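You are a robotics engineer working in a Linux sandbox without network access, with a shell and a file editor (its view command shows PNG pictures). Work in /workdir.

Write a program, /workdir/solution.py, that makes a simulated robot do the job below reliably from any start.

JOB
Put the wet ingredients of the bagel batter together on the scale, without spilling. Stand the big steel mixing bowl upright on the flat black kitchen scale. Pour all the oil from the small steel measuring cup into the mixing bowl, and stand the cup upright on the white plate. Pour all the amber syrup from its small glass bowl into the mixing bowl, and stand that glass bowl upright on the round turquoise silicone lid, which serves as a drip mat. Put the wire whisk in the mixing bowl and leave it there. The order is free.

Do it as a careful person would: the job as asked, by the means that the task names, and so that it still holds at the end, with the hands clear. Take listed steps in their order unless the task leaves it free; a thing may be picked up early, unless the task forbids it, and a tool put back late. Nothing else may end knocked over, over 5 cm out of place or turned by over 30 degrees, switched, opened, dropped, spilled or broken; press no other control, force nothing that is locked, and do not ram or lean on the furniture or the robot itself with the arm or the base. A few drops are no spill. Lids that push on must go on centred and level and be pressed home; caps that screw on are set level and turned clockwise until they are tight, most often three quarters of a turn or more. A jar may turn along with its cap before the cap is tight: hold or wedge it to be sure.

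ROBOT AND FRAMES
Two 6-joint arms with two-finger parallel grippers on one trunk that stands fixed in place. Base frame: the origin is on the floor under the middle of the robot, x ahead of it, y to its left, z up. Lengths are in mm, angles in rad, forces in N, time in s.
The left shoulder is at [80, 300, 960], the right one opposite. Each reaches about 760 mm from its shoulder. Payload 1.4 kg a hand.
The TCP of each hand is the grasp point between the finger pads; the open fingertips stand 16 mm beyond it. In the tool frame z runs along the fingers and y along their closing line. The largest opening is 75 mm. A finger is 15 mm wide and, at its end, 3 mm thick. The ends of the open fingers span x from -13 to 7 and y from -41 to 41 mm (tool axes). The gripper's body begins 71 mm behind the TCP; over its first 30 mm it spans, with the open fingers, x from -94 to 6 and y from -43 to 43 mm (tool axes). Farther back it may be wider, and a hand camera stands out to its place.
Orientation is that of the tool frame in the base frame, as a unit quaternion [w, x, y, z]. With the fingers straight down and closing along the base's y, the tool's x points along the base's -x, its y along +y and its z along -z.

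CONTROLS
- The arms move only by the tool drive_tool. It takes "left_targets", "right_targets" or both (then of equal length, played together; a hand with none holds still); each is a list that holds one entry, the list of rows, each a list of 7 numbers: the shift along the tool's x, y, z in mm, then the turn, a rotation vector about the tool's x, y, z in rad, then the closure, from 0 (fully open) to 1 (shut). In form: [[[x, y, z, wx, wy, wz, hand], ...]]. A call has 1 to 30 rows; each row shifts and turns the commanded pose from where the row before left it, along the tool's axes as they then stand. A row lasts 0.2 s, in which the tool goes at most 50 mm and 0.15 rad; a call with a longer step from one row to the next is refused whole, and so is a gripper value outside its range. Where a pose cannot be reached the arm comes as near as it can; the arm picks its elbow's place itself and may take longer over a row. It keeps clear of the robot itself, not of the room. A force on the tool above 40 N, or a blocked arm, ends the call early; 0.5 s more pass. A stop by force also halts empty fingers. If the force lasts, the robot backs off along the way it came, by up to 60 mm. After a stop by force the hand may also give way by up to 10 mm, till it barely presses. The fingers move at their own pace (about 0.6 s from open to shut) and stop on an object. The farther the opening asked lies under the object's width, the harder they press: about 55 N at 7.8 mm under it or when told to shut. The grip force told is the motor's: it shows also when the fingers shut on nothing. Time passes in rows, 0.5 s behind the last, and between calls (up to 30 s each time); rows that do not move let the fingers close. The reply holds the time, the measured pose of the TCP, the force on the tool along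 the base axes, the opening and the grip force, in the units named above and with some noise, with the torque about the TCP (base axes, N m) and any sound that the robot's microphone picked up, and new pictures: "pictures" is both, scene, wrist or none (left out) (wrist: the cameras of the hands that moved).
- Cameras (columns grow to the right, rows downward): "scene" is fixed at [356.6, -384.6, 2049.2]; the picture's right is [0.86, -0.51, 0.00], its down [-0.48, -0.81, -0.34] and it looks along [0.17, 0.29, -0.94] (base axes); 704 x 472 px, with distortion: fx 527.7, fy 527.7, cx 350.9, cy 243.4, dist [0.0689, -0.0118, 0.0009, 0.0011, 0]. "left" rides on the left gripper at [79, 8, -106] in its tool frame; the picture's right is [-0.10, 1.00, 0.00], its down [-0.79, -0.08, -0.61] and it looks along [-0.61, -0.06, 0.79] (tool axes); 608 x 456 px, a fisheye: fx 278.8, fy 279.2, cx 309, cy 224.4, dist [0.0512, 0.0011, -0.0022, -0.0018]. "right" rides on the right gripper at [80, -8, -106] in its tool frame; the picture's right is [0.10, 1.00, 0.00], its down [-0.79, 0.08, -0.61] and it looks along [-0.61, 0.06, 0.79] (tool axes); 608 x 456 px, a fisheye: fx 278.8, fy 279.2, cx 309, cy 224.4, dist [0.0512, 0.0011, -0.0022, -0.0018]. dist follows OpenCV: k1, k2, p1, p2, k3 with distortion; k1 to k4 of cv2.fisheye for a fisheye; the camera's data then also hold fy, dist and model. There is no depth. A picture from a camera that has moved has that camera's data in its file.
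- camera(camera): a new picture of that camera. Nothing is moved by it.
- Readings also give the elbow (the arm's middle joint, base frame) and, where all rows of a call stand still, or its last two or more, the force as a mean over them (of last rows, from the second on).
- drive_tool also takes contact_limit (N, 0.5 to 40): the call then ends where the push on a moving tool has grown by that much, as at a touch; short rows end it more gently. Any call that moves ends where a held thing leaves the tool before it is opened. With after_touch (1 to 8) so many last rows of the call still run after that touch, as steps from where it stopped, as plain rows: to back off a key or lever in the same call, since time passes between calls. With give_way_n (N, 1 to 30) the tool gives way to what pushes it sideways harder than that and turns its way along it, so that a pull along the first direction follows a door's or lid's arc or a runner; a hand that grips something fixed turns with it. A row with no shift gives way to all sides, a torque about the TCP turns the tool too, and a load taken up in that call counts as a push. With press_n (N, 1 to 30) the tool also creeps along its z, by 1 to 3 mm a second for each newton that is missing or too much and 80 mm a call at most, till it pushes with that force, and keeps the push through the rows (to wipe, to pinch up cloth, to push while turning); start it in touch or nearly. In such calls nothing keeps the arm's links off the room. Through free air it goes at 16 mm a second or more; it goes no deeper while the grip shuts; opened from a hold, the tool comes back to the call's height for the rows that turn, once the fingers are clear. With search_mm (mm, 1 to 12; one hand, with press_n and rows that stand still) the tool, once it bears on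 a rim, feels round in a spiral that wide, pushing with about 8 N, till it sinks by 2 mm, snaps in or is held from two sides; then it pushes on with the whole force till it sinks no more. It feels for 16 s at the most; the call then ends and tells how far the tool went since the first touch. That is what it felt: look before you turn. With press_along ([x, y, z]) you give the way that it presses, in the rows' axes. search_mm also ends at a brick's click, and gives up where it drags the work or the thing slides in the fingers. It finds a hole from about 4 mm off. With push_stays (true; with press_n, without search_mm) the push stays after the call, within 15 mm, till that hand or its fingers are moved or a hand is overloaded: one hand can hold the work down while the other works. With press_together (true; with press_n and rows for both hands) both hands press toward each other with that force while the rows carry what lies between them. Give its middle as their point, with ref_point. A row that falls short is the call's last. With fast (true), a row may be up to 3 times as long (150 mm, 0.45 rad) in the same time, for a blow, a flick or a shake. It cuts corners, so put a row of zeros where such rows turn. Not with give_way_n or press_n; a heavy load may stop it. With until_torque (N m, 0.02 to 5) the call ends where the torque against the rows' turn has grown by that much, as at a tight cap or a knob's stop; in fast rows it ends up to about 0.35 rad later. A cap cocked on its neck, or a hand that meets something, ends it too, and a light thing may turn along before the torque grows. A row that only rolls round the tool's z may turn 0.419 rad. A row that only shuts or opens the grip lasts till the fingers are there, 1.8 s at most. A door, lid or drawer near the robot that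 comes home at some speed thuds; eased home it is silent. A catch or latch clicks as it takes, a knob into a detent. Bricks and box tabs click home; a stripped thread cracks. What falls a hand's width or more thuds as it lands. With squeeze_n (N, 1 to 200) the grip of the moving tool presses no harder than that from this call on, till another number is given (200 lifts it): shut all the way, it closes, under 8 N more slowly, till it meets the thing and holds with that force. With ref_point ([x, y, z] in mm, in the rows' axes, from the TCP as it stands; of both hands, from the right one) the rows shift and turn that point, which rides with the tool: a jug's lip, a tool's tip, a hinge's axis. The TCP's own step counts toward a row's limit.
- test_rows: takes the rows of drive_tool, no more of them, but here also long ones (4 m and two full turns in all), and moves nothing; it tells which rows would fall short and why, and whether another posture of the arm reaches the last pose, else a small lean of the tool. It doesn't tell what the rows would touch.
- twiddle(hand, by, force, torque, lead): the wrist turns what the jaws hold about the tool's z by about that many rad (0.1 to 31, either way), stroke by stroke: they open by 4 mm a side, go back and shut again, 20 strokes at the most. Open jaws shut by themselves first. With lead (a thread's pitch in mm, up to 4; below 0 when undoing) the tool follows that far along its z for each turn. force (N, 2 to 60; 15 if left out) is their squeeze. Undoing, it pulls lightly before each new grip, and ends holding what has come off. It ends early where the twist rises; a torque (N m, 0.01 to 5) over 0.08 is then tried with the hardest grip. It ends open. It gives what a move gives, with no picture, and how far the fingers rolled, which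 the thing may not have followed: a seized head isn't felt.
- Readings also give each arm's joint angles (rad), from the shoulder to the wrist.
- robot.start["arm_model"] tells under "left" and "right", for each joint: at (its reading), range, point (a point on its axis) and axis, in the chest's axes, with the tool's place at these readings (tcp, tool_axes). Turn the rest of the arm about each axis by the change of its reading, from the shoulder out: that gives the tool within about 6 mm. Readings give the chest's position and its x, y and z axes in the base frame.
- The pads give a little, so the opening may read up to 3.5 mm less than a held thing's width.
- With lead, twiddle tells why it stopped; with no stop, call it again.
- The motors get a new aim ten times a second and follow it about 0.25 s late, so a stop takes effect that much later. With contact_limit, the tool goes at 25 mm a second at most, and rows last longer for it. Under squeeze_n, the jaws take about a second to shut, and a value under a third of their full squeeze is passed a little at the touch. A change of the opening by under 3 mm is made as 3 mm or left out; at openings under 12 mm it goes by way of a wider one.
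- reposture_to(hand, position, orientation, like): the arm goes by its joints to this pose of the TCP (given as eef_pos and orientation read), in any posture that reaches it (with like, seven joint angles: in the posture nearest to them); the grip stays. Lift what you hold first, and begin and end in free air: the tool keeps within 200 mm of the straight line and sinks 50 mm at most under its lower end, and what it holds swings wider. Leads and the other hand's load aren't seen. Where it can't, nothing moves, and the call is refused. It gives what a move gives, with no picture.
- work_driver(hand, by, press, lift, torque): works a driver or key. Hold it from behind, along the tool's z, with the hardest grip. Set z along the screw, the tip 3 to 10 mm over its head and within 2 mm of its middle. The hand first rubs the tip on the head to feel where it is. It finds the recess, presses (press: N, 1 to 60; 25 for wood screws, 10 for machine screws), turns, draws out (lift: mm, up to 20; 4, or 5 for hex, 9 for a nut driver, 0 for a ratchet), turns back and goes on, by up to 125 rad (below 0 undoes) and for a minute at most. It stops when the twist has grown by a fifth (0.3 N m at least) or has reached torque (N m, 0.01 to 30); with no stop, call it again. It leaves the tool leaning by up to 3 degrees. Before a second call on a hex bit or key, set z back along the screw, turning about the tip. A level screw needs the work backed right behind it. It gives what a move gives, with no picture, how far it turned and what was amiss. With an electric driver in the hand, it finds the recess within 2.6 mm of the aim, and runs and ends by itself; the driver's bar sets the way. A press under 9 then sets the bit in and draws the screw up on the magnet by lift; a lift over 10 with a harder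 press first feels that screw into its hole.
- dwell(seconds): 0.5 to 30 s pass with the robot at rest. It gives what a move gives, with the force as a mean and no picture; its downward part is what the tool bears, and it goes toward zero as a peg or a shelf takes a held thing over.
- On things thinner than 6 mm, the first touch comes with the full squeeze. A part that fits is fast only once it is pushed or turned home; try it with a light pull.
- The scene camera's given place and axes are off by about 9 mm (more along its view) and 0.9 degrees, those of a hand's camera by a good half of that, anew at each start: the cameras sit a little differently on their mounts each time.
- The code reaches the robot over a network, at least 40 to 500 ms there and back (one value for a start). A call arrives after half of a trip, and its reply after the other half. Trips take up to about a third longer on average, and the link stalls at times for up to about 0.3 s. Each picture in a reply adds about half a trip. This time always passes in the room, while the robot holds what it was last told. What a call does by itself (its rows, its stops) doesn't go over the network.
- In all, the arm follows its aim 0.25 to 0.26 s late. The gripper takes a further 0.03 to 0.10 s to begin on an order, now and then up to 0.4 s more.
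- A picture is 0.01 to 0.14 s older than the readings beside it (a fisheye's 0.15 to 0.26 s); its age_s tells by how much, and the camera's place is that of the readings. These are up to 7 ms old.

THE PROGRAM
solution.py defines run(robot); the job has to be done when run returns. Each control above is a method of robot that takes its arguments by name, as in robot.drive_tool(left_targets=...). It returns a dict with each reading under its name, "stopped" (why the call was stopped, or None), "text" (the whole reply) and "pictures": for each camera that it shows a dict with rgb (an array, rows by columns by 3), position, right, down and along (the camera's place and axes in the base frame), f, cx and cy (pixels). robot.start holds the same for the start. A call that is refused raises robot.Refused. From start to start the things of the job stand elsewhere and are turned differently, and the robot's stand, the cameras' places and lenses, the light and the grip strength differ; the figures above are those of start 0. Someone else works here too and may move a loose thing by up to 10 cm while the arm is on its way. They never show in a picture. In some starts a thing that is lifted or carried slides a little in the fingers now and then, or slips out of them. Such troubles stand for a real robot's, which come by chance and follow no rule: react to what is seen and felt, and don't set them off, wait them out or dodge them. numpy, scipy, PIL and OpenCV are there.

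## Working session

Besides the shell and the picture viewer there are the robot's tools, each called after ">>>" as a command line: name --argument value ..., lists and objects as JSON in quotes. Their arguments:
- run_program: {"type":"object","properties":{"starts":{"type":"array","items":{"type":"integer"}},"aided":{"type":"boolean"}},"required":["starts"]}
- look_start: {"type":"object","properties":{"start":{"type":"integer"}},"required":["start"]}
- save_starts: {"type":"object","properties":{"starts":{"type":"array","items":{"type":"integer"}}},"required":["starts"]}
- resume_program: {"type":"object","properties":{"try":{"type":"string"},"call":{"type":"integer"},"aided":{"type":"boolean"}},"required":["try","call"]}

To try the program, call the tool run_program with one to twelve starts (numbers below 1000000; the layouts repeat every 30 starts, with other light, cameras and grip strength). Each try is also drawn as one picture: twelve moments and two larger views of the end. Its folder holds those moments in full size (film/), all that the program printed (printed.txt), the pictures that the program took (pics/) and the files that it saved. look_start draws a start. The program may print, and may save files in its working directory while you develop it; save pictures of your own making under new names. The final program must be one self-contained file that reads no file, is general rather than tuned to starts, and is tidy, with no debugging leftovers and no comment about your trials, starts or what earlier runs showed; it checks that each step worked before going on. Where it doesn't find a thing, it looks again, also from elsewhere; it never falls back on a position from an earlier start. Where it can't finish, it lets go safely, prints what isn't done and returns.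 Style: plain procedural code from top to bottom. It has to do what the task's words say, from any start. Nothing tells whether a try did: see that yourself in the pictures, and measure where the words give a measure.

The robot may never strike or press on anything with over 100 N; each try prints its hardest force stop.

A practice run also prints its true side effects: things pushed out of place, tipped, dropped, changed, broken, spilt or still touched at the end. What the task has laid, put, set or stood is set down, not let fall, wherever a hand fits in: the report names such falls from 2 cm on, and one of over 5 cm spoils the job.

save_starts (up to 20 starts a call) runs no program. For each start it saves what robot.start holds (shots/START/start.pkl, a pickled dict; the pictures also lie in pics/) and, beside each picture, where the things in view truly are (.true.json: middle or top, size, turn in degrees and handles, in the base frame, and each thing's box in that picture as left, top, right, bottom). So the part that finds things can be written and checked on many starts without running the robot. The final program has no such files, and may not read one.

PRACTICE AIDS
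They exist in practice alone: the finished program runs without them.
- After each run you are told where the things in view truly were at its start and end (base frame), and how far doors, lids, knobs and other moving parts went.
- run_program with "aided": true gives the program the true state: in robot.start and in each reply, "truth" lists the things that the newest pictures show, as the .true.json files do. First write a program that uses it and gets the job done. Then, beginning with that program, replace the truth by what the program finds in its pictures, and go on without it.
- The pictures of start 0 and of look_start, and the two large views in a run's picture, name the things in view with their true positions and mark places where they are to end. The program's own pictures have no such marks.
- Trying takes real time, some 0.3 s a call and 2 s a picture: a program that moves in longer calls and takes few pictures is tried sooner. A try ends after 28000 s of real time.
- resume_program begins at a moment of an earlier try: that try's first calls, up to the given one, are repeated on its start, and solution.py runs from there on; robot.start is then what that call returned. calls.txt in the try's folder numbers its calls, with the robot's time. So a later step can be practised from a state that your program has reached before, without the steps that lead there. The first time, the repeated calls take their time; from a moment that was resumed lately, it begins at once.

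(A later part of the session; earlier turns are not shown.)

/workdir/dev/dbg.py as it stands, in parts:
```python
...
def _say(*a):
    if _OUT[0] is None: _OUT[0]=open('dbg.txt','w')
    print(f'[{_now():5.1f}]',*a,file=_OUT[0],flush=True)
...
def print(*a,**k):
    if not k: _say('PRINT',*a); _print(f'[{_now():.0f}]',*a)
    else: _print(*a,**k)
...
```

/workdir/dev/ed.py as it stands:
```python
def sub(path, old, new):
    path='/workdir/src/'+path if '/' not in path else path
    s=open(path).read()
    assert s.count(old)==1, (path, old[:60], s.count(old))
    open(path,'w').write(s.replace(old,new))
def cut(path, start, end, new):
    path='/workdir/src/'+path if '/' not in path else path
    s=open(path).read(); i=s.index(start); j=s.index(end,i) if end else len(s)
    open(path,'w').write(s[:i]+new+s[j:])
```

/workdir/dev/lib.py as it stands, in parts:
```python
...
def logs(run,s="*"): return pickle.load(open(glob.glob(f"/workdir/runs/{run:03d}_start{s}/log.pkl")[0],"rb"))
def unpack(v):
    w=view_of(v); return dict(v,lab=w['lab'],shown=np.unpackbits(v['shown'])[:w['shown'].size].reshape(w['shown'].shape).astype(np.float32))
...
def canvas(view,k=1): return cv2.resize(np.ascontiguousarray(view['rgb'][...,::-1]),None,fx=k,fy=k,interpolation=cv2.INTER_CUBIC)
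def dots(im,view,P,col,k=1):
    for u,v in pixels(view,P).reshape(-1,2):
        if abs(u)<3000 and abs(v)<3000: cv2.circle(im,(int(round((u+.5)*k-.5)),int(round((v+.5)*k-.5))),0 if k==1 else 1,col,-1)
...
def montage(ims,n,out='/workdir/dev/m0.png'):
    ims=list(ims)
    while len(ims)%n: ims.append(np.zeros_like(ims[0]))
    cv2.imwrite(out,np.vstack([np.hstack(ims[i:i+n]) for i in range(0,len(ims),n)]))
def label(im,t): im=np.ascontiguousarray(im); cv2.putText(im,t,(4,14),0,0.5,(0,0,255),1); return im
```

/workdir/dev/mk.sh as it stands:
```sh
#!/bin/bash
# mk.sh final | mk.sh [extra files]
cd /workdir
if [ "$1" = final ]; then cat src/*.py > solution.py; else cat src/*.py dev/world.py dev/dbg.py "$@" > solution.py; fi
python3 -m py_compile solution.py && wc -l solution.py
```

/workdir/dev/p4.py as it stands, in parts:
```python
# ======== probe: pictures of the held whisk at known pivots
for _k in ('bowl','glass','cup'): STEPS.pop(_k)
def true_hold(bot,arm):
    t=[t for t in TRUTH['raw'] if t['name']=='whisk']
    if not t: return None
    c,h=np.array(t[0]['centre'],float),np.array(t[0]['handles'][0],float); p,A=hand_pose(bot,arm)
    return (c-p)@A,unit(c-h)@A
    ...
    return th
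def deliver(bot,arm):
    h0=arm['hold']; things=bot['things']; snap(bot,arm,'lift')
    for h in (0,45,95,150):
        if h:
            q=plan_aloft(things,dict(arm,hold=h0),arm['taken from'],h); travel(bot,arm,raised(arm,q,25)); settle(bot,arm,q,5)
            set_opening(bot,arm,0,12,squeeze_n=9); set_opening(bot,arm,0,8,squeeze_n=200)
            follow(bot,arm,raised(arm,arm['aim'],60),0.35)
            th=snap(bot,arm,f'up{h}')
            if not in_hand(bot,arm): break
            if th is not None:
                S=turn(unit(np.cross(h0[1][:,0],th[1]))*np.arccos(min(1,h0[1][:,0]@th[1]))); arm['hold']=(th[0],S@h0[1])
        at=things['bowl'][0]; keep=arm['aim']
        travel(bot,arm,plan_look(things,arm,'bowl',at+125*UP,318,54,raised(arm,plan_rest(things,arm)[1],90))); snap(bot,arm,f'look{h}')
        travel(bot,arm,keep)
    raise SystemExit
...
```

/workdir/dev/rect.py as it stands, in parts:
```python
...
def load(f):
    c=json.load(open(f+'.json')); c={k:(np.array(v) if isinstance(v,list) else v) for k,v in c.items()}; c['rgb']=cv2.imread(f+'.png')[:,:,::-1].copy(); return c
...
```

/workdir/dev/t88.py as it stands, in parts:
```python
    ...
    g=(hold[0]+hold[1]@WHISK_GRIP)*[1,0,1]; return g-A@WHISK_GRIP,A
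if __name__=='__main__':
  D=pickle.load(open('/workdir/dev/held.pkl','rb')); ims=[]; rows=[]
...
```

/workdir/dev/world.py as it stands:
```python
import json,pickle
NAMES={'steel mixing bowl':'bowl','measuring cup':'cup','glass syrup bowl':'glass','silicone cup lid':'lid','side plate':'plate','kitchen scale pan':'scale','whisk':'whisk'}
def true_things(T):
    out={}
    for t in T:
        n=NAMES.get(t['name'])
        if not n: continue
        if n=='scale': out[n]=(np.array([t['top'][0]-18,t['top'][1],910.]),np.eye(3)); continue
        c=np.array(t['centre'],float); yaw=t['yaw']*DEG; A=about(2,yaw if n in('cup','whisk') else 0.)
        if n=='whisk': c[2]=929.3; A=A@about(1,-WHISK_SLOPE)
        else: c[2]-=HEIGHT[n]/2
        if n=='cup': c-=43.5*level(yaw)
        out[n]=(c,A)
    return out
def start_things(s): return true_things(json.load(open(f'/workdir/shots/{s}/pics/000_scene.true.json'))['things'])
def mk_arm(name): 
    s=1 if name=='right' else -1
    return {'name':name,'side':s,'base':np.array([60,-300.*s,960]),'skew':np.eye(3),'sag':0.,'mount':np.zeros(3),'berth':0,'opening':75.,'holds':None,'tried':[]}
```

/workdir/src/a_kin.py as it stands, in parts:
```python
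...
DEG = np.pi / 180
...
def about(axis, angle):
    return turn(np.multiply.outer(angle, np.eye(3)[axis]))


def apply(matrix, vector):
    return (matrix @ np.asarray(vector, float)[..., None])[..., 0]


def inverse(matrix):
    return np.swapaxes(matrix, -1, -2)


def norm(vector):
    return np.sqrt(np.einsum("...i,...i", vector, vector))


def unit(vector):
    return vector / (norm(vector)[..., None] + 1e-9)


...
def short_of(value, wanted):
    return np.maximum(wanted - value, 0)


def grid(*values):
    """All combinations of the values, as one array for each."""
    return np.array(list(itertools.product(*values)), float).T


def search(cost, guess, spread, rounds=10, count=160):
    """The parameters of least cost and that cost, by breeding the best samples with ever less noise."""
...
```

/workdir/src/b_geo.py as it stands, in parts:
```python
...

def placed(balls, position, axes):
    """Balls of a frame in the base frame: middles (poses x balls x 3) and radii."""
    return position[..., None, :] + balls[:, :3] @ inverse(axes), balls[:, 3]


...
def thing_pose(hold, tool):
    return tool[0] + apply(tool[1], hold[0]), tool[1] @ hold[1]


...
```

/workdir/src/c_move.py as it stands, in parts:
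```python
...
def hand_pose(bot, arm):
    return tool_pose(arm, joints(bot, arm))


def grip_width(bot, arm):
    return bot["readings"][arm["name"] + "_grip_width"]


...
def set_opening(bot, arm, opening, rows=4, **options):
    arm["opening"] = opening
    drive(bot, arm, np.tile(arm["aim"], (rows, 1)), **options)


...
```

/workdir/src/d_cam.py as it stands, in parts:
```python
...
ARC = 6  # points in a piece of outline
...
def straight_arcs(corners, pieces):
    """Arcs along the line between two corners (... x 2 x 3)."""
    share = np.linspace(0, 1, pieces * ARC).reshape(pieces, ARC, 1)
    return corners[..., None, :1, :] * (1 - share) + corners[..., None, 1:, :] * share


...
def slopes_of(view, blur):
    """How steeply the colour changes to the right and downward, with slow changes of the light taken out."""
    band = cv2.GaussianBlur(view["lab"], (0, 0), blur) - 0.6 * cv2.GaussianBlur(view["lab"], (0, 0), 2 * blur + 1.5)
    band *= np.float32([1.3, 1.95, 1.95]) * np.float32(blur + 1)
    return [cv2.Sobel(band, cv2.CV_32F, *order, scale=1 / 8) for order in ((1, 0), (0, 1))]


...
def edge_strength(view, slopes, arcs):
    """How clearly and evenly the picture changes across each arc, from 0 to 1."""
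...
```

```bash
cd /workdir; sed -n 25,50p runs/062_start7/calls.txt | cut -c1-200; cat runs/058_start307/printed.txt runs/061_start306/printed.txt | cut -c1-170 | head -40
```

```text
25 65.0 s drive_tool
26 66.9 s drive_tool
27 68.5 s drive_tool
28 70.5 s drive_tool
29 73.8 s drive_tool
30 74.8 s drive_tool
31 81.6 s drive_tool
32 82.6 s drive_tool
33 89.7 s drive_tool
34 96.5 s drive_tool
35 98.3 s drive_tool
36 100.0 s drive_tool
37 101.8 s drive_tool
38 104.9 s drive_tool
39 107.3 s drive_tool
40 109.9 s drive_tool
41 110.9 s drive_tool
42 117.3 s drive_tool
43 118.3 s drive_tool
44 123.8 s drive_tool
45 127.7 s drive_tool
46 129.2 s drive_tool
47 130.6 s drive_tool
48 133.8 s drive_tool
49 136.1 s drive_tool
50 138.7 s drive_tool
start t 472.4 q [  28.6   23.9   41.8   70.4   96.9 -107. ] tcp [ 526.  -116.3 1197. ] x [ 57.  -77.   28.6] y [-48.8 -59.7 -63.7] z [ 66.1  22.4 -71.6] w 19.8 gf 58.7 F 
     {'centre': [614.0, -188.0, 1202.0], 'size': [289.0, 56.0, 53.0], 'yaw': -35.0, 'tilt': 107, 'foot_top_z': [1161.0, 1243.0], 'handles': [[556.0, -132.0, 1200.0]]}
     {'centre': [614.0, -188.0, 1202.0], 'size': [289.0, 56.0, 53.0], 'yaw': -35.0, 'tilt': 107, 'foot_top_z': [1161.0, 1243.0], 'handles': [[556.0, -132.0, 1200.0]]}
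start z 928 w 20.0 gf 50.1 handle in tool [47.9  2.4 -8. ] pivot -24 [907.0, 967.0]
lifted z 950 w 20.0 gf 50.5 handle in tool [49.3  2.8 -4.2] pivot -25 [919.0, 983.0]
squeeze 40 z 949 w 20.0 gf 49.7 handle in tool [48.7  3.2 -4.8] pivot -24 [919.0, 983.0]
squeeze 30 z 948 w 20.0 gf 30.9 handle in tool [48.3  3.8 -5.6] pivot -23 [918.0, 983.0]
squeeze 22 z 950 w 20.4 gf 20.8 handle in tool [49.2  3.3 -3.9] pivot -24 [916.0, 984.0]
squeeze 16 z 950 w 20.4 gf 16.0 handle in tool [49.4  3.5 -2.7] pivot -21 [904.0, 985.0]
squeeze 12 z 951 w 20.4 gf 15.3 handle in tool [49.8  3.2 -2.3] pivot -21 [904.0, 986.0]
squeeze 9 z 952 w 20.4 gf 9.8 handle in tool [49.1  2.7 -1.6] pivot -21 [904.0, 986.0]
squeeze 6 z 952 w 20.7 gf 5.3 handle in tool [49.8  3.2 -1.8] pivot -21 [904.0, 986.0]
squeeze 4 z 952 w 20.7 gf 5.9 handle in tool [51.1  2.9 -2.2] pivot -21 [904.0, 986.0]
squeeze 3 z 952 w 20.7 gf 6.0 handle in tool [51.1  2.9 -2.2] pivot -21 [904.0, 986.0]
squeeze 2 z 952 w 20.7 gf 6.1 handle in tool [51.1  2.9 -2.2] pivot -21 [904.0, 986.0]
```

```bash
cd /workdir; python3 - <<'E'
exec(open('dev/ed.py').read())
sub('dev/p4.py',"""            set_opening(bot,arm,0,12,squeeze_n=9); set_opening(bot,arm,0,8,squeeze_n=200)
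""","""            for f in (30,16,11,8,5,3):
                set_opening(bot,arm,0,6,squeeze_n=f,pictures='wrist'); th=true_hold(bot,arm); _say('  SNAP squeeze',f,bot['readings'][arm['name']+'_gripper_force'],grip_width(bot,arm),th and round(np.arctan2(th[1][2],abs(th[1][0]))/DEG))
                if th and abs(th[1]@arm['hold'][1][:,0])<np.cos(11*DEG): break
            set_opening(bot,arm,0,8,squeeze_n=200)
""")
sub('dev/p4.py',"for _k in ('bowl','glass','cup')","for _k in ('glass','cup')")
sub('dev/p4.py',"def deliver(bot,arm):\n","_deliver=deliver\ndef deliver(bot,arm):\n    if arm['holds']!='whisk': return _deliver(bot,arm)\n")
sub('dev/p4.py',"(0,45,95,150)","(0,60,110,160)")
E
dev/mk.sh dev/p4.py
```

```text
1582 solution.py
```

>>> run_program --starts '[305,307,306,4]' --aided true

```text
start 305: the program ran to its end; ended at 316 s after 122 calls; force stops 0; side effects: whisk is still touched; picture: runs/063_start305/film.png
truly, at the start (base frame, mm): steel mixing bowl middle [486.0, -289.0, 972.0], turned 10.0 degrees; kitchen scale pan top [628.0, 40.0, 928.0], turned -90.0 degrees; measuring cup middle [732.0, 260.0, 936.0], turned 0.0 degrees; side plate middle [485.0, 362.0, 920.0], turned 150.0 degrees; glass syrup bowl middle [802.0, -104.0, 935.0], turned -173.0 degrees; silicone cup lid middle [722.0, -278.0, 920.0], turned 98.0 degrees; whisk middle [425.0, 27.0, 937.0], turned -79.0 degrees; kitchen scale tare button middle [524.0, -15.0, 929.0], slid to -0.0 (shut 0.0, open 2.0); kitchen scale middle [610.0, 40.0, 919.0], turned -90.0 degrees; baking unit top drawer middle [609.0, 350.0, 723.0], slid to 0.0 (shut 0.0, open 380.0)
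truly, at the end (base frame, mm): steel mixing bowl middle [637.0, 50.0, 990.0], turned 63.0 degrees; kitchen scale pan top [628.0, 40.0, 928.0], turned -90.0 degrees; measuring cup middle [732.0, 260.0, 936.0], turned 0.0 degrees; side plate middle [485.0, 362.0, 920.0], turned 150.0 degrees; glass syrup bowl middle [802.0, -104.0, 935.0], turned -173.0 degrees; silicone cup lid middle [722.0, -278.0, 920.0], turned 98.0 degrees; whisk middle [421.0, 65.0, 1105.0], turned -51.0 degrees; kitchen scale tare button middle [524.0, -15.0, 929.0], slid to -0.0 (shut 0.0, open 2.0); kitchen scale middle [610.0, 40.0, 919.0], turned -90.0 degrees
truly, parts that move: kitchen scale tare button slides from 0 (shut) to 2 (open) mm: -0 at the start, -0 to -0 on the way, -0 at the end; baking unit top drawer slides from 0 (shut) to 380 (open) mm: 0 at the start, 0 to 0 on the way, 0 at the end; bowl cupboard drawer slides from 0 (shut) to 380 (open) mm: 0 at the start, 0 to 0 on the way, 0 at the end

start 307: the program ran to its end; ended at 242 s after 109 calls; force stops 0; side effects: whisk is still touched; picture: runs/063_start307/film.png
truly, at the start (base frame, mm): steel mixing bowl middle [510.0, -320.0, 972.0], turned -90.0 degrees; kitchen scale pan top [628.0, -60.0, 928.0], turned -90.0 degrees; measuring cup middle [732.0, 160.0, 936.0], turned 0.0 degrees; side plate middle [491.0, 325.0, 920.0], turned -32.0 degrees; glass syrup bowl middle [801.0, -219.0, 935.0], turned -14.0 degrees; silicone cup lid middle [720.0, -350.0, 920.0], turned -90.0 degrees; whisk middle [412.0, -18.0, 937.0], turned 93.0 degrees; baking unit top drawer middle [609.0, 250.0, 723.0], slid to 0.0 (shut 0.0, open 380.0)
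truly, at the end (base frame, mm): steel mixing bowl middle [635.0, -55.0, 990.0], turned -21.0 degrees; kitchen scale pan top [628.0, -60.0, 928.0], turned -90.0 degrees; measuring cup middle [732.0, 160.0, 936.0], turned 0.0 degrees; side plate middle [491.0, 325.0, 920.0], turned -32.0 degrees; glass syrup bowl middle [801.0, -219.0, 935.0], turned -14.0 degrees; silicone cup lid middle [720.0, -350.0, 920.0], turned -90.0 degrees; whisk middle [424.0, -34.0, 1080.0], turned 79.0 degrees; kitchen scale tare button middle [524.0, -115.0, 929.0], slid to -0.0 (shut 0.0, open 2.0); kitchen scale middle [610.0, -60.0, 919.0], turned -90.0 degrees
truly, parts that move: baking unit top drawer slides from 0 (shut) to 380 (open) mm: 0 at the start, 0 to 0 on the way, 0 at the end; kitchen scale tare button slides from 0 (shut) to 2 (open) mm: -0 at the start, -0 to -0 on the way, -0 at the end; bowl cupboard drawer slides from 0 (shut) to 380 (open) mm: 0 at the start, 0 to 0 on the way, 0 at the end

start 306: the program ran to its end; ended at 437 s after 158 calls; force stops 0; side effects: whisk is still touched; picture: runs/063_start306/film.png
truly, at the start (base frame, mm): steel mixing bowl middle [510.0, -170.0, 972.0], turned -90.0 degrees; kitchen scale pan top [628.0, 90.0, 928.0], turned -90.0 degrees; measuring cup middle [732.0, 310.0, 936.0], turned 0.0 degrees; side plate middle [500.0, 426.0, 920.0], turned -32.0 degrees; glass syrup bowl middle [712.0, -66.0, 935.0], turned 107.0 degrees; silicone cup lid middle [709.0, -277.0, 920.0], turned 90.0 degrees; whisk middle [440.0, 100.0, 937.0], turned 90.0 degrees; kitchen scale tare button middle [524.0, 35.0, 929.0], slid to -0.0 (shut 0.0, open 2.0); baking unit top drawer middle [609.0, 400.0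, 723.0], slid to 0.0 (shut 0.0, open 380.0); kitchen scale middle [610.0, 90.0, 919.0], turned -90.0 degrees; bowl cupboard drawer middle [609.0, -225.0, 734.0], slid to 0.0 (shut 0.0, open 380.0)
truly, at the end (base frame, mm): steel mixing bowl middle [638.0, 100.0, 990.0], turned -88.0 degrees; kitchen scale pan top [628.0, 90.0, 928.0], turned -90.0 degrees; measuring cup middle [732.0, 310.0, 936.0], turned 0.0 degrees; side plate middle [500.0, 426.0, 920.0], turned -32.0 degrees; glass syrup bowl middle [712.0, -66.0, 935.0], turned 107.0 degrees; silicone cup lid middle [709.0, -277.0, 920.0], turned 90.0 degrees; whisk middle [434.0, -26.0, 1060.0], turned 76.0 degrees; kitchen scale tare button middle [524.0, 35.0, 929.0], slid to -0.0 (shut 0.0, open 2.0); kitchen scale middle [610.0, 90.0, 919.0], turned -90.0 degrees
truly, parts that move: kitchen scale tare button slides from 0 (shut) to 2 (open) mm: -0 at the start, -0 to -0 on the way, -0 at the end; baking unit top drawer slides from 0 (shut) to 380 (open) mm: 0 at the start, 0 to 0 on the way, 0 at the end; bowl cupboard drawer slides from 0 (shut) to 380 (open) mm: 0 at the start, 0 to 0 on the way, 0 at the end
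[154] Setback: the left arm: stopped in row 7 (left hand): the held thing left the tool; the commanded pose is now the measured one
[192] Setback: the whisk does not show where it was

start 4: the program ran to its end; ended at 242 s after 109 calls; force stops 0; side effects: whisk is still touched; picture: runs/063_start4/film.png
truly, at the start (base frame, mm): steel mixing bowl middle [510.0, -220.0, 972.0], turned -90.0 degrees; kitchen scale pan top [628.0, 40.0, 928.0], turned -90.0 degrees; measuring cup middle [732.0, 260.0, 936.0], turned 0.0 degrees; side plate middle [480.0, 415.0, 920.0], turned -82.0 degrees; glass syrup bowl middle [788.0, -106.0, 935.0], turned 5.0 degrees; silicone cup lid middle [715.0, -274.0, 920.0], turned -8.0 degrees; whisk middle [440.0, 50.0, 937.0], turned 90.0 degrees; baking unit top drawer middle [609.0, 350.0, 723.0], slid to 0.0 (shut 0.0, open 380.0); bowl cupboard drawer middle [609.0, -275.0, 734.0], slid to 0.0 (shut 0.0, open 380.0); kitchen scale tare button middle [524.0, -15.0, 929.0], slid to -0.0 (shut 0.0, open 2.0); kitchen scale middle [610.0, 40.0, 919.0], turned -90.0 degrees
truly, at the end (base frame, mm): steel mixing bowl middle [627.0, 44.0, 990.0], turned -90.0 degrees; kitchen scale pan top [628.0, 40.0, 928.0], turned -90.0 degrees; measuring cup middle [732.0, 260.0, 936.0], turned 0.0 degrees; side plate middle [520.0, 327.0, 920.0], turned -84.0 degrees; glass syrup bowl middle [788.0, -106.0, 935.0], turned 5.0 degrees; silicone cup lid middle [715.0, -274.0, 920.0], turned -8.0 degrees; whisk middle [422.0, 4.0, 1062.0], turned 81.0 degrees; kitchen scale tare button middle [524.0, -15.0, 929.0], slid to -0.0 (shut 0.0, open 2.0); kitchen scale middle [610.0, 40.0, 919.0], turned -90.0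 degrees
truly, parts that move: baking unit top drawer slides from 0 (shut) to 380 (open) mm: 0 at the start, 0 to 0 on the way, 0 at the end; bowl cupboard drawer slides from 0 (shut) to 380 (open) mm: 0 at the start, 0 to 0 on the way, 0 at the end; kitchen scale tare button slides from 0 (shut) to 2 (open) mm: -0 at the start, -0 to -0 on the way, -0 at the end
```

```bash
cd /workdir; for s in 305 307 306 4; do echo == $s; grep -a "SNAP\|handle\|GRIP whisk\|PRINT\|STOP\|TRUE MOVE" runs/063_start$s/dbg.txt | cut -c1-150; done
```

```text
== 305
[118.1]   ** TRUE MOVE bowl [ 24.  13. -68.] to [637.  50. 928.] {'yaw': 63.0, 'tilt': 0, 'foot_top_z': [928.0, 1053.0]}
[118.1] GRIP whisk 24.1 left 1 [-16.   2.  33.  29.]
[139.8]   handle 0.60 shift [-25.  10.] err [-9. -3.]
[147.2]   handle 0.61 shift [2. 1.] err [-7. -1.]
[161.6]   handle 0.58 shift [11.  2.] err [ 4. -0.]
[173.0] SNAP lift w 20.0 pivot true 11 plan 16 TCP along -106 axis at z [ 0. -4.  2.]
[180.6] SNAP look0 w 19.6 pivot true 14 plan 16 TCP along -99 axis at z [  0.   8. -11.]
[192.5]   SNAP squeeze 30 33.0 20.0 13
[194.6]   SNAP squeeze 16 17.6 20.0 13
[196.7]   SNAP squeeze 11 11.2 20.4 13
[198.8]   SNAP squeeze 8 11.3 20.4 13
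[200.8]   SNAP squeeze 5 5.8 20.4 29
[206.8] SNAP up60 w 19.6 pivot true 30 plan 16 TCP along -105 axis at z [ 0. -2. -3.]
[214.0] SNAP look60 w 19.6 pivot true 32 plan 30 TCP along -95 axis at z [  0.   9. -10.]
[225.4]   SNAP squeeze 30 33.1 20.0 29
[227.4]   SNAP squeeze 16 16.8 20.0 29
[229.5]   SNAP squeeze 11 10.7 20.4 29
[231.5]   SNAP squeeze 8 11.6 20.4 29
[233.6]   SNAP squeeze 5 6.0 20.4 41
[239.6] SNAP up110 w 19.6 pivot true 42 plan 30 TCP along -104 axis at z [ 0. -3. -4.]
[254.2] SNAP look110 w 19.6 pivot true 43 plan 42 TCP along -85 axis at z [  0. -12.   1.]
[274.9]   SNAP squeeze 30 32.5 19.6 44
[276.9]   SNAP squeeze 16 17.0 20.0 44
[279.0]   SNAP squeeze 11 11.5 20.0 44
[281.1]   SNAP squeeze 8 11.1 20.0 44
[283.1]   SNAP squeeze 5 6.8 20.4 52
[285.2]   SNAP squeeze 3 7.0 20.4 52
[291.2] SNAP up160 w 19.6 pivot true 53 plan 42 TCP along -103 axis at z [ 0. -7. -7.]
[304.3] SNAP look160 w 19.6 pivot true 57 plan 53 TCP along -84 axis at z [  0. -12.  10.]
== 307
[102.9]   ** TRUE MOVE bowl [ 11.   7. -55.] to [635. -55. 928.] {'yaw': -21.0, 'tilt': 0, 'foot_top_z': [928.0, 1053.0]}
[102.9] GRIP whisk 19.6 right -1 [ -3.  -1.  58. -48.]
[122.5]   handle 0.64 shift [ 6. 13.] err [-1.  9.]
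[128.0]   handle 0.61 shift [ 5. -5.] err [4. 3.]
[136.4]   handle 0.54 shift [ 0. -3.] err [5. 0.]
[146.6] SNAP lift w 19.5 pivot true -3 plan 3 TCP along -92 axis at z [ 0. -2.  0.]
[152.6] SNAP look0 w 19.5 pivot true -3 plan 3 TCP along -95 axis at z [ 0.  4. -8.]
[162.6]   SNAP squeeze 30 30.7 19.8 -1
[164.4]   SNAP squeeze 16 18.0 20.0 -1
[166.2]   SNAP squeeze 11 13.0 20.2 -1
[168.1]   SNAP squeeze 8 6.9 20.3 6
[169.9]   SNAP squeeze 5 6.6 20.2 17
[175.3] SNAP up60 w 19.5 pivot true 17 plan 3 TCP along -91 axis at z [ 0. -1.  4.]
[180.7] SNAP look60 w 19.5 pivot true 17 plan 17 TCP along -93 axis at z [ 0.  4. -5.]
[191.2]   SNAP squeeze 30 31.2 19.8 18
[193.1]   SNAP squeeze 16 18.7 20.0 17
[194.9]   SNAP squeeze 11 12.3 20.2 18
[196.8]   SNAP squeeze 8 12.5 20.2 18
[198.6]   SNAP squeeze 5 6.2 20.2 18
[200.4]   SNAP squeeze 3 7.3 20.2 18
[205.8] SNAP up110 w 19.5 pivot true 18 plan 17 TCP along -92 axis at z [ 0. -2.  2.]
[210.8] SNAP look110 w 19.5 pivot true 18 plan 18 TCP along -93 axis at z [ 0.  2. -5.]
[219.6]   SNAP squeeze 30 31.0 19.8 18
[221.4]   SNAP squeeze 16 19.5 20.0 18
[223.2]   SNAP squeeze 11 12.6 20.2 18
[225.1]   SNAP squeeze 8 12.5 20.2 18
[226.9]   SNAP squeeze 5 6.3 20.2 18
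[228.7]   SNAP squeeze 3 6.5 20.2 18
[234.1] SNAP up160 w 19.5 pivot true 18 plan 18 TCP along -91 axis at z [ 0. -1.  2.]
[238.9] SNAP look160 w 19.5 pivot true 18 plan 18 TCP along -94 axis at z [ 0.  2. -4.]
== 306
[105.4]   ** TRUE MOVE bowl [ 12.   9. -62.] to [638. 100. 928.] {'yaw': -88.0, 'tilt': 0, 'foot_top_z': [928.0, 1053.0]}
[105.4] GRIP whisk 23.5 left -1 [ 15.  -7.  42. 111.]
[126.7]   handle 0.68 shift [0. 5.] err [-20.  -2.]
[132.5]   handle 0.60 shift [1. 3.] err [-19.   1.]
[144.1]   handle 0.54 shift [5. 1.] err [-14.   2.]
[151.4] STOPPED drive_tool stopped in row 7 (left hand): the held thing left the tool; the commanded pose is now the measured one
[154.5] PRINT Setback: the left arm: stopped in row 7 (left hand): the held thing left the tool; the commanded pose is now the measured one
[165.1] GRIP whisk 27.1 left -1 [ 15.  -7. -15.  16.]
[186.1]   handle 0.67 shift [-4.  7.] err [-24.  -1.]
[191.6]   ** TRUE MOVE whisk [ 19. -86.   0.] to [461.  14. 929.] {'yaw': 90.0, 'tilt': 0, 'foot_top_z': [910.0, 963.0]}
[192.3]   handle 0.39 shift [-111.  -19.] err [-49.  -5.]
[192.3] PRINT Setback: the whisk does not show where it was
[201.3] GRIP whisk 23.2 right -1 [-10.  -2. -37. -14.]
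[222.6]   handle 0.63 shift [17. 10.] err [5. 6.]
[228.7]   handle 0.65 shift [ 3. -4.] err [9. 2.]
[237.0]   handle 0.56 shift [-5. -3.] err [ 3. -2.]
[247.3] SNAP lift w 19.6 pivot true 5 plan 11 TCP along -89 axis at z [ 0. -2.  3.]
[254.2] SNAP look0 w 19.6 pivot true 7 plan 11 TCP along -92 axis at z [ 0. -0.  1.]
[264.6]   SNAP squeeze 30 30.5 20.0 7
[266.4]   SNAP squeeze 16 16.5 20.0 7
[268.3]   SNAP squeeze 11 10.8 20.0 7
[270.1]   SNAP squeeze 8 10.9 20.0 7
[271.9]   SNAP squeeze 5 5.3 20.4 25
[277.4] SNAP up60 w 19.6 pivot true 25 plan 11 TCP along -88 axis at z [ 0. -1.  7.]
[298.4] SNAP look60 w 19.6 pivot true 26 plan 25 TCP along -79 axis at z [ 0. -7. 12.]
[322.5]   SNAP squeeze 30 31.0 20.0 24
[324.3]   SNAP squeeze 16 16.2 20.0 25
[326.2]   SNAP squeeze 11 10.8 20.0 25
[328.0]   SNAP squeeze 8 10.2 20.0 25
[329.9]   SNAP squeeze 5 5.5 20.4 37
[335.3] SNAP up110 w 19.6 pivot true 38 plan 25 TCP along -89 axis at z [ 0. -1. 11.]
[355.8] SNAP look110 w 19.6 pivot true 43 plan 38 TCP along -85 axis at z [ 0. -7. 21.]
[381.8]   SNAP squeeze 30 31.0 20.0 43
[383.7]   SNAP squeeze 16 15.9 20.0 43
[385.5]   SNAP squeeze 11 10.3 20.4 41
[387.3]   SNAP squeeze 8 10.4 20.4 41
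[389.2]   SNAP squeeze 5 4.9 20.4 40
[391.0]   SNAP squeeze 3 5.3 20.4 40
[396.5] SNAP up160 w 19.6 pivot true 40 plan 38 TCP along -94 axis at z [ 0. -2. 12.]
[417.1] SNAP look160 w 19.6 pivot true 45 plan 40 TCP along -88 axis at z [ 0. -7. 21.]
== 4
[104.0]   ** TRUE MOVE bowl [  3.   8. -62.] to [627.  44. 928.] {'yaw': -90.0, 'tilt': 0, 'foot_top_z': [928.0, 1053.0]}
[104.0] GRIP whisk 23.1 right -1 [-6. -1. 19. 22.]
[123.9]   handle 0.66 shift [  2. -14.] err [ 5. -4.]
[130.1]   handle 0.63 shift [2. 2.] err [ 7. -2.]
[137.5]   handle 0.50 shift [ 2. -2.] err [ 9. -4.]
[147.4] SNAP lift w 19.9 pivot true 0 plan 6 TCP along -92 axis at z [ 0. -1.  4.]
[153.2] SNAP look0 w 19.9 pivot true 0 plan 6 TCP along -93 axis at z [ 0. -4.  5.]
[163.2]   SNAP squeeze 30 31.7 19.9 0
[165.0]   SNAP squeeze 16 16.9 20.2 0
[166.8]   SNAP squeeze 11 10.8 20.4 0
[168.6]   SNAP squeeze 8 10.3 20.4 0
[170.4]   SNAP squeeze 5 6.2 20.7 18
[175.7] SNAP up60 w 19.9 pivot true 18 plan 6 TCP along -93 axis at z [ 0. -0. 10.]
[180.8] SNAP look60 w 19.9 pivot true 18 plan 18 TCP along -95 axis at z [ 0. -3. 10.]
[191.2]   SNAP squeeze 30 31.2 20.2 18
[193.0]   SNAP squeeze 16 16.9 20.2 18
[194.8]   SNAP squeeze 11 10.9 20.4 18
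[196.6]   SNAP squeeze 8 10.6 20.4 18
[198.3]   SNAP squeeze 5 5.6 20.7 31
[203.8] SNAP up110 w 19.9 pivot true 31 plan 18 TCP along -96 axis at z [ 0. -1. 14.]
[209.8] SNAP look110 w 19.9 pivot true 31 plan 31 TCP along -97 axis at z [ 0. -4. 16.]
[218.5]   SNAP squeeze 30 31.5 20.2 31
[220.3]   SNAP squeeze 16 16.9 20.2 31
[222.1]   SNAP squeeze 11 10.6 20.4 31
[223.9]   SNAP squeeze 8 10.3 20.4 31
[225.7]   SNAP squeeze 5 6.0 20.7 31
[227.5]   SNAP squeeze 3 5.8 20.7 31
[232.8] SNAP up160 w 19.9 pivot true 31 plan 31 TCP along -96 axis at z [-0. -0. 15.]
[238.3] SNAP look160 w 19.9 pivot true 32 plan 31 TCP along -97 axis at z [ 0. -3. 15.]
```

```bash
cd /workdir; cat > dev/t90.py <<'E'
exec(open('/workdir/dev/lib.py').read())
def pivot_of(A): return np.arctan2(A[2,0],abs(A[0,0]))/DEG
out=[]
for run,starts in ((62,(5,7,17,4,6,11)),(63,(305,307,306,4))):
    for s in starts:
        L=[e for e in logs(run,s) if e['kind']=='held']; h0=L[0]['arm']['hold']
        t0=np.arctan2(L[0]['true'][1][2],abs(L[0]['true'][1][0]))/DEG
        for e in L:
            if run==62 and e['tag'] not in('lift','look0','up150'): continue
            d=e['true'][1]; out.append({'id':f"{s}{e['tag']}",'view':e['view'],'arm':dict(e['arm'],hold=h0),'readings':e['readings'],'delta':np.arctan2(d[2],abs(d[0]))/DEG-t0})
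for d in pickle.load(open('/workdir/dev/held.pkl','rb')): out.append(dict(d,delta=0,old=True))
pickle.dump(out,open('/workdir/dev/pivots.pkl','wb')); print(len(out))
ims=[label(canvas(d['view'])[:400,190:430],f"{d['id']} {d['delta']:.0f}") for d in out if d['id'][:3] in('305','307','306')]
montage(ims,8)
E
python3 dev/t90.py
```

```text
89
```

View /workdir/dev/m0.png

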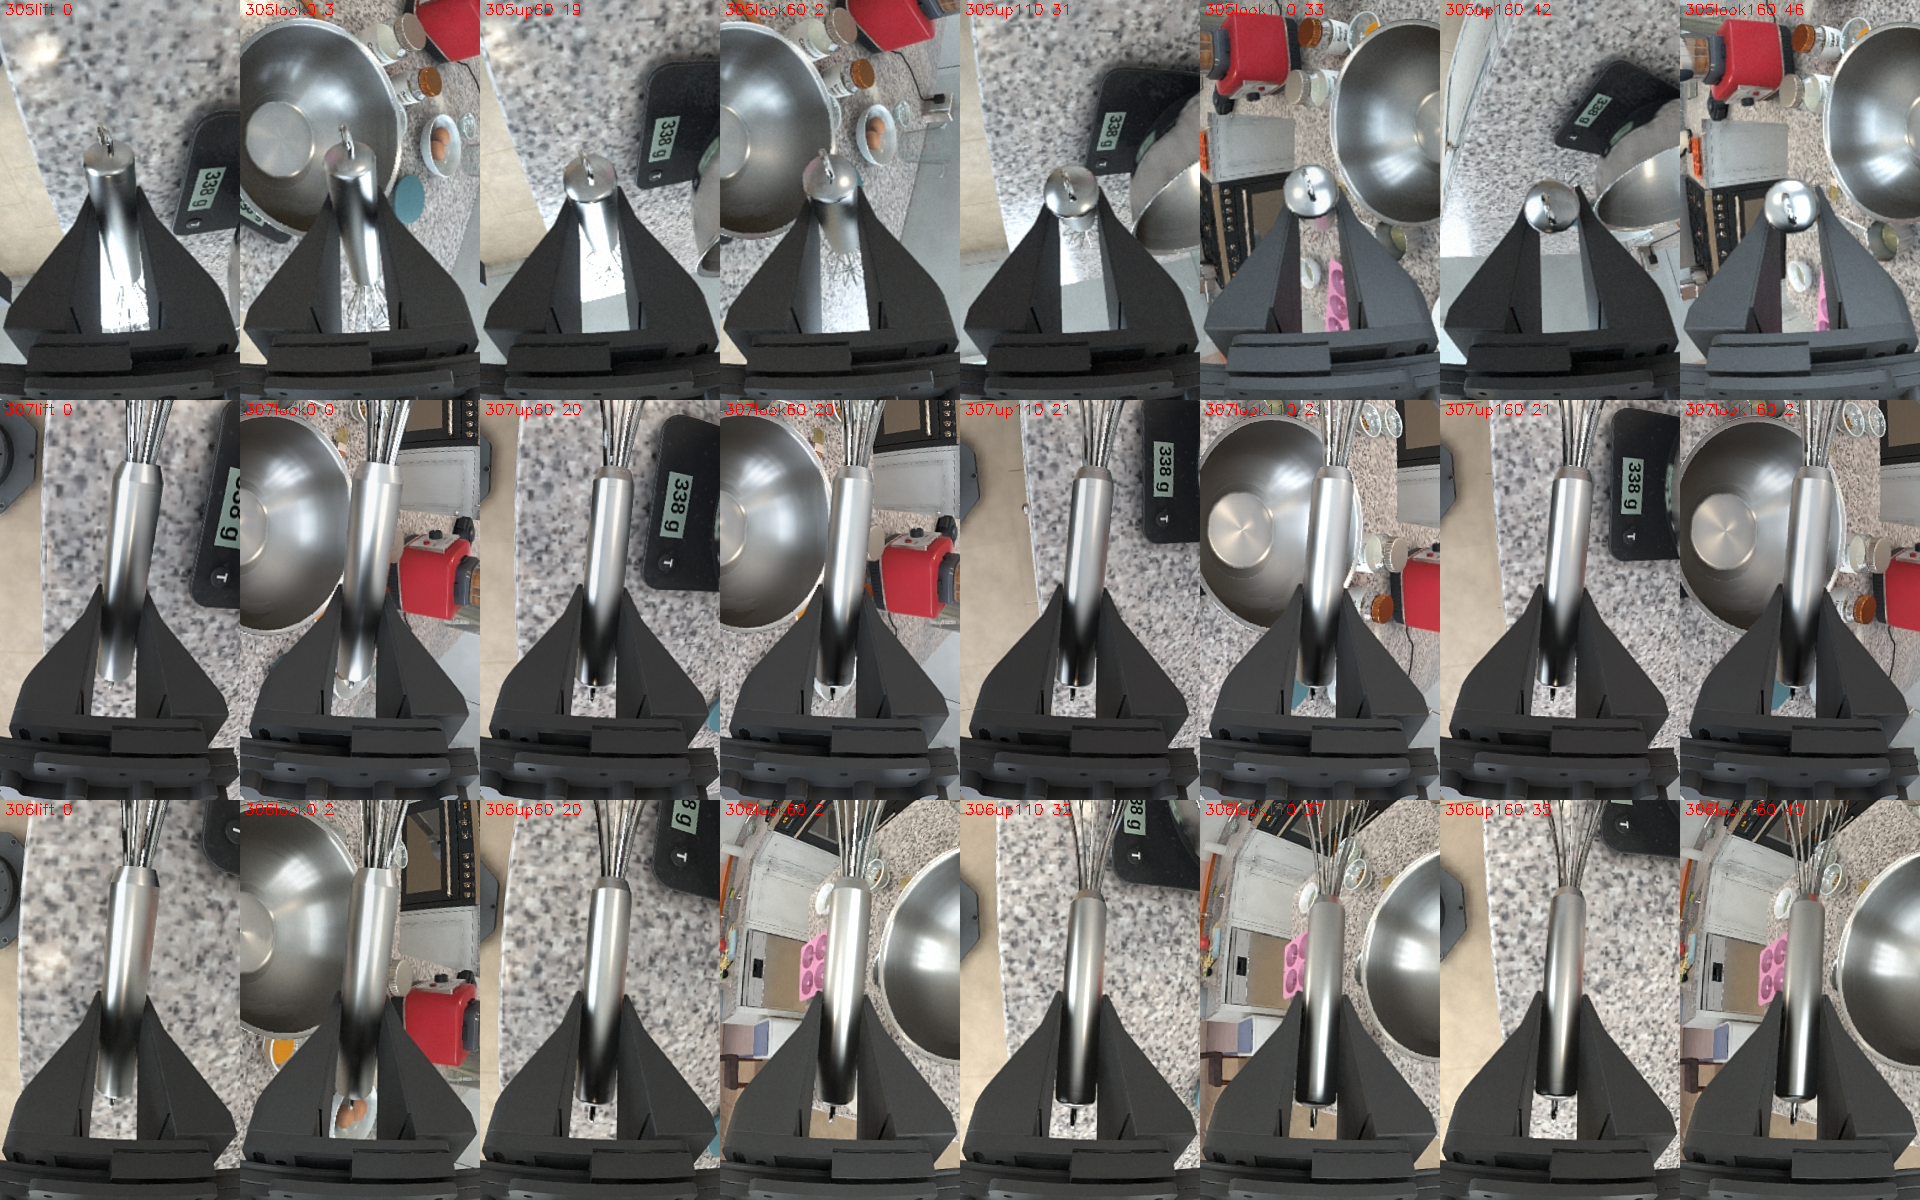

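```bash
cd /workdir; cat > dev/t91.py <<'E'
exec(open('/workdir/dev/lib.py').read())
P=dict(R=10.3,out=(2.5,5),w=0.7,blur=0.7,cap=1.0,ends=1.0,prior=0.01,n=4); P.update(eval(sys.argv[1]) if len(sys.argv)>1 else {})
def pivot_of(A): return np.arctan2(A[2,0],abs(A[0,0]))/DEG
def square(hold,gx):
    x=unit(hold[1][:,0]*[1,0,1]); y=np.array([0,1.,0])*np.sign(hold[1][1,1]); A=np.stack([x,y,np.cross(x,y)],-1)
    g=(hold[0]+hold[1]@[gx,0,0])*[1,0,1]; return g-A@[gx,0,0],A
def handle_arcs(eye,spec):
    x,r,share=np.moveaxis(spec,-1,0)
    angle=np.arctan2(eye[:,2],eye[:,1])[:,None,None]+share*np.arccos(np.minimum(r/norm(eye[:,1:])[:,None,None],1))
    return np.stack([x+0*angle,r*np.cos(angle),r*np.sin(angle)],-1)
def sides(r): return straight_arcs(np.array([[[-90,r,s],[-28,r,s]] for s in (1,-1)]),P['n']).reshape(-1,ARC,3)
ENDS=straight_arcs(np.array([[[x,r,-0.7],[x,r,0.7]] for x,r in ((-134,P['R']-0.5),(-26,P['R']),(-18,8))]),1).reshape(-1,ARC,3)
def fit(view,tool,hold):
    slopes=slopes_of(view,P['blur']); sg=np.sign(hold[1][0,0]); grip=np.array([0,0,6.])
    def holds(x):
        swing=about(2,x[...,4]*1.2*DEG)@about(1,-sg*x[...,3]*18*DEG)
        return grip+apply(swing,hold[0]-grip)+x[...,:3]*[10,1.0,3.5],swing@hold[1]
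    def arcs(x,spec):
        at,axes=thing_pose(holds(x),tool)
        return handle_arcs(apply(inverse(axes),view['position']-at),spec)@inverse(axes)[:,None]+at[:,None,None]
    def clarity(x):
        e=[edge_strength(view,slopes,arcs(x,sides(P['R']+o))) for o in (0,)+P['out']]
        return (np.minimum(e[0],P['cap'])-P['w']*np.max(e[1:],0)).mean(-1)+0.25*P['ends']*edge_strength(view,slopes,arcs(x,ENDS)).mean(-1)
    starts=grid([-1,0,1],[0],[0],np.arange(-0.4,2.6,0.2),[0]).T
    x,c=search(lambda x:P['prior']*(x**2).sum(-1)-clarity(x)+short_of(x[:,3],-0.6)+short_of(3,x[:,3])*0+short_of(-x[:,3],-3),starts,np.full(5,0.8),14,300)
    return holds(x),clarity(x[None])[0],arcs(x[None],np.vstack([sides(P['R']),ENDS])),x
if __name__=='__main__':
  D=pickle.load(open('/workdir/dev/pivots.pkl','rb')); ims=[]; E=[]
  for d in D:
    v=unpack(d['view']); arm=d['arm']; tool=hand_pose({'readings':d['readings']},arm); h0=square(arm['hold'],-106 if d.get('old') else -95)
    h,c,A,x=fit(v,tool,h0); err=pivot_of(h[1])-pivot_of(h0[1])-d['delta']; sg=int(np.sign(h0[1][0,0]))
    E.append((sg,d['delta'],err,c))
    if len(sys.argv)<3: print(d['id'],sg,f"true {d['delta']:.0f} err {err:.0f} c {c:.2f}",x,flush=True)
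    if abs(err)>7: im=canvas(v); dots(im,v,A,(0,0,255)); ims.append(label(im[:340,200:420],f"{d['id']} {err:.0f} {c:.2f}"))
  E=np.array(E)
  for sg in (1,-1):
    e=E[E[:,0]==sg]; print(sg,len(e),'median',np.median(e[:,2]).round(1),'>7:',(abs(e[:,2])>7).sum(),'>12:',(abs(e[:,2])>12).sum(),'max',abs(e[:,2]).max().round())
  if ims: montage(ims[:24],8)
E
time python3 dev/t91.py
```

```text
5lift -1 true 0 err 54 c 0.39 [ 0.4  0.8  1.5  3.  -0.4]
5look0 -1 true 1 err 37 c 0.43 [ 0.1  1.   0.1  2.1 -0.5]
5up150 -1 true 0 err 53 c 0.47 [ 2.5  1.2  1.1  2.9 -1.1]
7lift -1 true 0 err 44 c 0.43 [ 2.1 -1.1  1.5  2.4 -0.5]
7look0 -1 true 2 err 26 c 0.32 [-0.9  0.8  0.1  1.6 -0.5]
7up150 -1 true 0 err 52 c 0.48 [ 2.5  0.1  0.9  2.9 -0.9]
17lift 1 true 0 err -2 c 0.52 [ 0.7  0.1  0.8 -0.1  1.5]
17look0 1 true 1 err -8 c 0.55 [ 0.9  0.9 -0.  -0.4  0.9]
17up150 1 true 1 err -4 c 0.53 [ 0.9  0.7  0.4 -0.1  0.5]
4lift -1 true 0 err 53 c 0.47 [ 2.5  0.4  0.2  2.9 -0.2]
4look0 -1 true -2 err 20 c 0.26 [ 0.7  1.   0.7  1.  -0.4]
4up150 -1 true -1 err 35 c 0.37 [-1.6  0.9 -0.5  1.9 -0.3]
6lift -1 true 0 err 43 c 0.43 [-0.5 -0.2  0.2  2.4 -0.5]
6look0 -1 true 1 err 29 c 0.40 [-0.8  0.3  0.1  1.6  0.4]
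6up150 -1 true 1 err 35 c 0.52 [-1.7 -0.7  1.1  2.  -2. ]
11lift -1 true 0 err 54 c 0.54 [2.2 1.2 1.8 3.  0.3]
11look0 -1 true -1 err 24 c 0.32 [0.5 1.3 0.4 1.2 0.3]
11up150 -1 true -1 err 24 c 0.26 [ 0.5 -0.3  0.3  1.3 -0.7]
305lift -1 true 0 err 47 c 0.69 [ 1.9  1.4  1.2  2.6 -1.7]
305look0 -1 true 3 err 15 c 0.51 [-1.4 -1.3 -0.   1.   1.1]
305up60 -1 true 19 err 13 c 0.77 [-1.3 -1.2 -0.7  1.8  0.5]
305look60 -1 true 21 err 21 c 0.63 [ 0.5 -0.8 -0.4  2.3  1.2]
305up110 -1 true 31 err 5 c 0.75 [ 0.  -1.2  0.1  2.   0.8]
305look110 -1 true 33 err 8 c 0.75 [ 1.3 -2.2 -0.1  2.2  0.4]
305up160 -1 true 42 err -6 c 0.69 [-0.2 -1.3 -0.4  2.   0.6]
305look160 -1 true 46 err -8 c 0.74 [ 0.6 -2.   0.   2.1 -0.2]
307lift 1 true 0 err -1 c 0.48 [-0.6  0.9  0.6 -0.1  0. ]
307look0 1 true 0 err 3 c 0.30 [-0.8 -0.5  0.1  0.2  0.1]
307up60 1 true 20 err 7 c 0.46 [-0.3  0.2  0.   1.5  0.5]
307look60 1 true 20 err 9 c 0.38 [-0.2 -0.9  0.3  1.6  0.6]
307up110 1 true 21 err 1 c 0.52 [-0.6 -0.3  0.1  1.2 -0.1]
307look110 1 true 21 err -27 c 0.36 [-0.3 -0.5  0.1 -0.3 -0.1]
307up160 1 true 21 err -1 c 0.48 [-0.6 -0.1 -0.   1.1 -0.4]
307look160 1 true 21 err -4 c 0.37 [-0.4 -0.6  0.4  0.9 -0.1]
306lift 1 true 0 err 14 c 0.48 [-0.3  1.9  0.4  0.8  0.2]
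306look0 1 true 2 err 16 c 0.37 [-0.3 -0.2  0.5  1.   0.5]
306up60 1 true 20 err 4 c 0.47 [-0.5 -0.3  0.1  1.3  0.1]
306look60 1 true 21 err 7 c 0.48 [-0.3  0.9  1.4  1.6 -0.4]
306up110 1 true 32 err 8 c 0.48 [-0.7 -0.1  0.2  2.2  0.5]
306look110 1 true 37 err -9 c 0.40 [-0.7 -0.8  0.9  1.6 -0.6]
306up160 1 true 35 err 1 c 0.45 [-0.8 -0.3  0.8  2.  -0. ]
306look160 1 true 40 err -7 c 0.42 [-0.7 -1.1  0.9  1.8 -0.3]
4lift 1 true 0 err 0 c 0.51 [ 0.4  0.5  0.6  0.  -0.2]
4look0 1 true 0 err 2 c 0.42 [ 0.5 -0.9  0.5  0.1 -0.1]
4up60 1 true 18 err 7 c 0.60 [ 0.3 -0.1  0.5  1.4  0.5]
4look60 1 true 18 err 2 c 0.44 [ 0.4  0.1  0.3  1.1 -0.2]
4up110 1 true 31 err 2 c 0.63 [-0.1 -0.1  1.5  1.9  0.4]
4look110 1 true 31 err 4 c 0.46 [ 0.1 -0.7  1.1  1.9 -0.1]
4up160 1 true 31 err 4 c 0.58 [ 0.2 -0.4  1.   2.   0.2]
4look160 1 true 32 err 1 c 0.45 [ 0.2 -0.4  1.1  1.8 -0. ]
044_107 1 true 0 err -1 c 0.43 [ 0.3  0.   0.5 -0.1 -0.2]
044_111 1 true 0 err 3 c 0.56 [-0.   2.9 -0.   0.2  0.7]
044_126 1 true 0 err 5 c 0.48 [ 0.8  0.4 -0.8  0.3  0.5]
044_136 1 true 0 err 11 c 0.44 [ 0.2  0.1  0.1  0.6 -0.3]
044_62 1 true 0 err 1 c 0.44 [ 0.3  0.1 -0.6  0.  -0.1]
044_71 1 true 0 err -4 c 0.43 [ 0.7  0.9 -0.8 -0.2  0.6]
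044_73 1 true 0 err -3 c 0.53 [-0.1  0.1  0.2 -0.2  0.6]
044_80 1 true 0 err 0 c 0.52 [ 0.3 -0.3 -0.2  0.   0.3]
044_81 1 true 0 err 11 c 0.49 [-0.5  0.8  0.8  0.6  1.6]
044_82 1 true 0 err 9 c 0.49 [ 0.1  0.7 -0.4  0.5 -0.4]
044_83 1 true 0 err 11 c 0.60 [ 0.  -0.8 -0.2  0.6 -0.2]
047_240 1 true 0 err 4 c 0.44 [ 0.3 -0.7  0.4  0.2 -0.5]
047_241 1 true 0 err -6 c 0.45 [ 1.1  1.7 -0.9 -0.3 -0.3]
047_242 1 true 0 err -0 c 0.36 [ 0.8  1.3 -0.7 -0.   0.1]
047_244 1 true 0 err 1 c 0.50 [ 0.5 -1.6  0.6  0.1 -0.5]
047_245 -1 true 0 err 43 c 0.82 [1.7 1.4 0.7 2.4 0.9]
047_246 1 true 0 err 15 c 0.55 [-1.3 -1.7  0.9  0.8 -1.3]
047_247 1 true 0 err 5 c 0.46 [-0.5 -0.3  0.1  0.3 -0.4]
047_248 1 true 0 err 6 c 0.45 [0.1 0.  0.1 0.3 0.2]
047_249 1 true 0 err -2 c 0.51 [-0.5 -0.3  0.4 -0.1  1.1]
047_250 1 true 0 err -4 c 0.36 [-0.2  0.8 -0.4 -0.2 -0.5]
047_251 1 true 0 err -6 c 0.46 [ 0.1  0.3 -0.3 -0.3 -0.7]
047_252 1 true 0 err -1 c 0.58 [-0.4  2.2 -1.4 -0.   0.5]
048_253 1 true 0 err 2 c 0.56 [-0.2  0.9  1.2  0.1  0.6]
048_254 1 true 0 err 1 c 0.44 [ 0.1  1.1  0.2  0.1 -0.1]
048_255 1 true 0 err -1 c 0.46 [-0.2  0.5  0.4 -0.   0.2]
048_256 1 true 0 err 10 c 0.49 [-0.5 -0.9 -0.1  0.6 -0.3]
048_257 1 true 0 err 0 c 0.49 [-0.   0.6 -0.6  0.   0.3]
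048_258 1 true 0 err -4 c 0.41 [-0.1  1.3 -0.2 -0.2  0.3]
048_259 1 true 0 err 1 c 0.40 [ 0.1  1.2 -0.2  0.  -0.7]
048_260 1 true 0 err -4 c 0.40 [-0.1  0.4  1.  -0.2 -0.1]
048_261 1 true 0 err 7 c 0.59 [-0.2  0.5  0.5  0.4 -0.2]
048_262 1 true 0 err 13 c 0.53 [ 0.5 -1.3  0.3  0.7 -1. ]
048_263 1 true 0 err 11 c 0.56 [ 0.4  0.6 -0.1  0.6  0. ]
048_264 -1 true 0 err 44 c 0.78 [ 2.4 -0.5  0.2  2.4 -0.3]
052_231 1 true 0 err -2 c 0.44 [-0.1  1.  -0.1 -0.1 -0.1]
052_64805 -1 true 0 err 39 c 0.70 [ 0.7 -1.6  0.2  2.1  0. ]
052_7106 1 true 0 err 5 c 0.42 [-0.3 -0.4  0.   0.3 -1.2]
052_9117 1 true 0 err -4 c 0.51 [ 0.2  0.3  0.2 -0.2 -0.1]
1 63 median 1.4 >7: 18 >12: 5 max 27.0
-1 26 median 35.4 >7: 24 >12: 22 max 54.0
real	0m22.006s
user	0m21.889s
sys	0m0.428s
```

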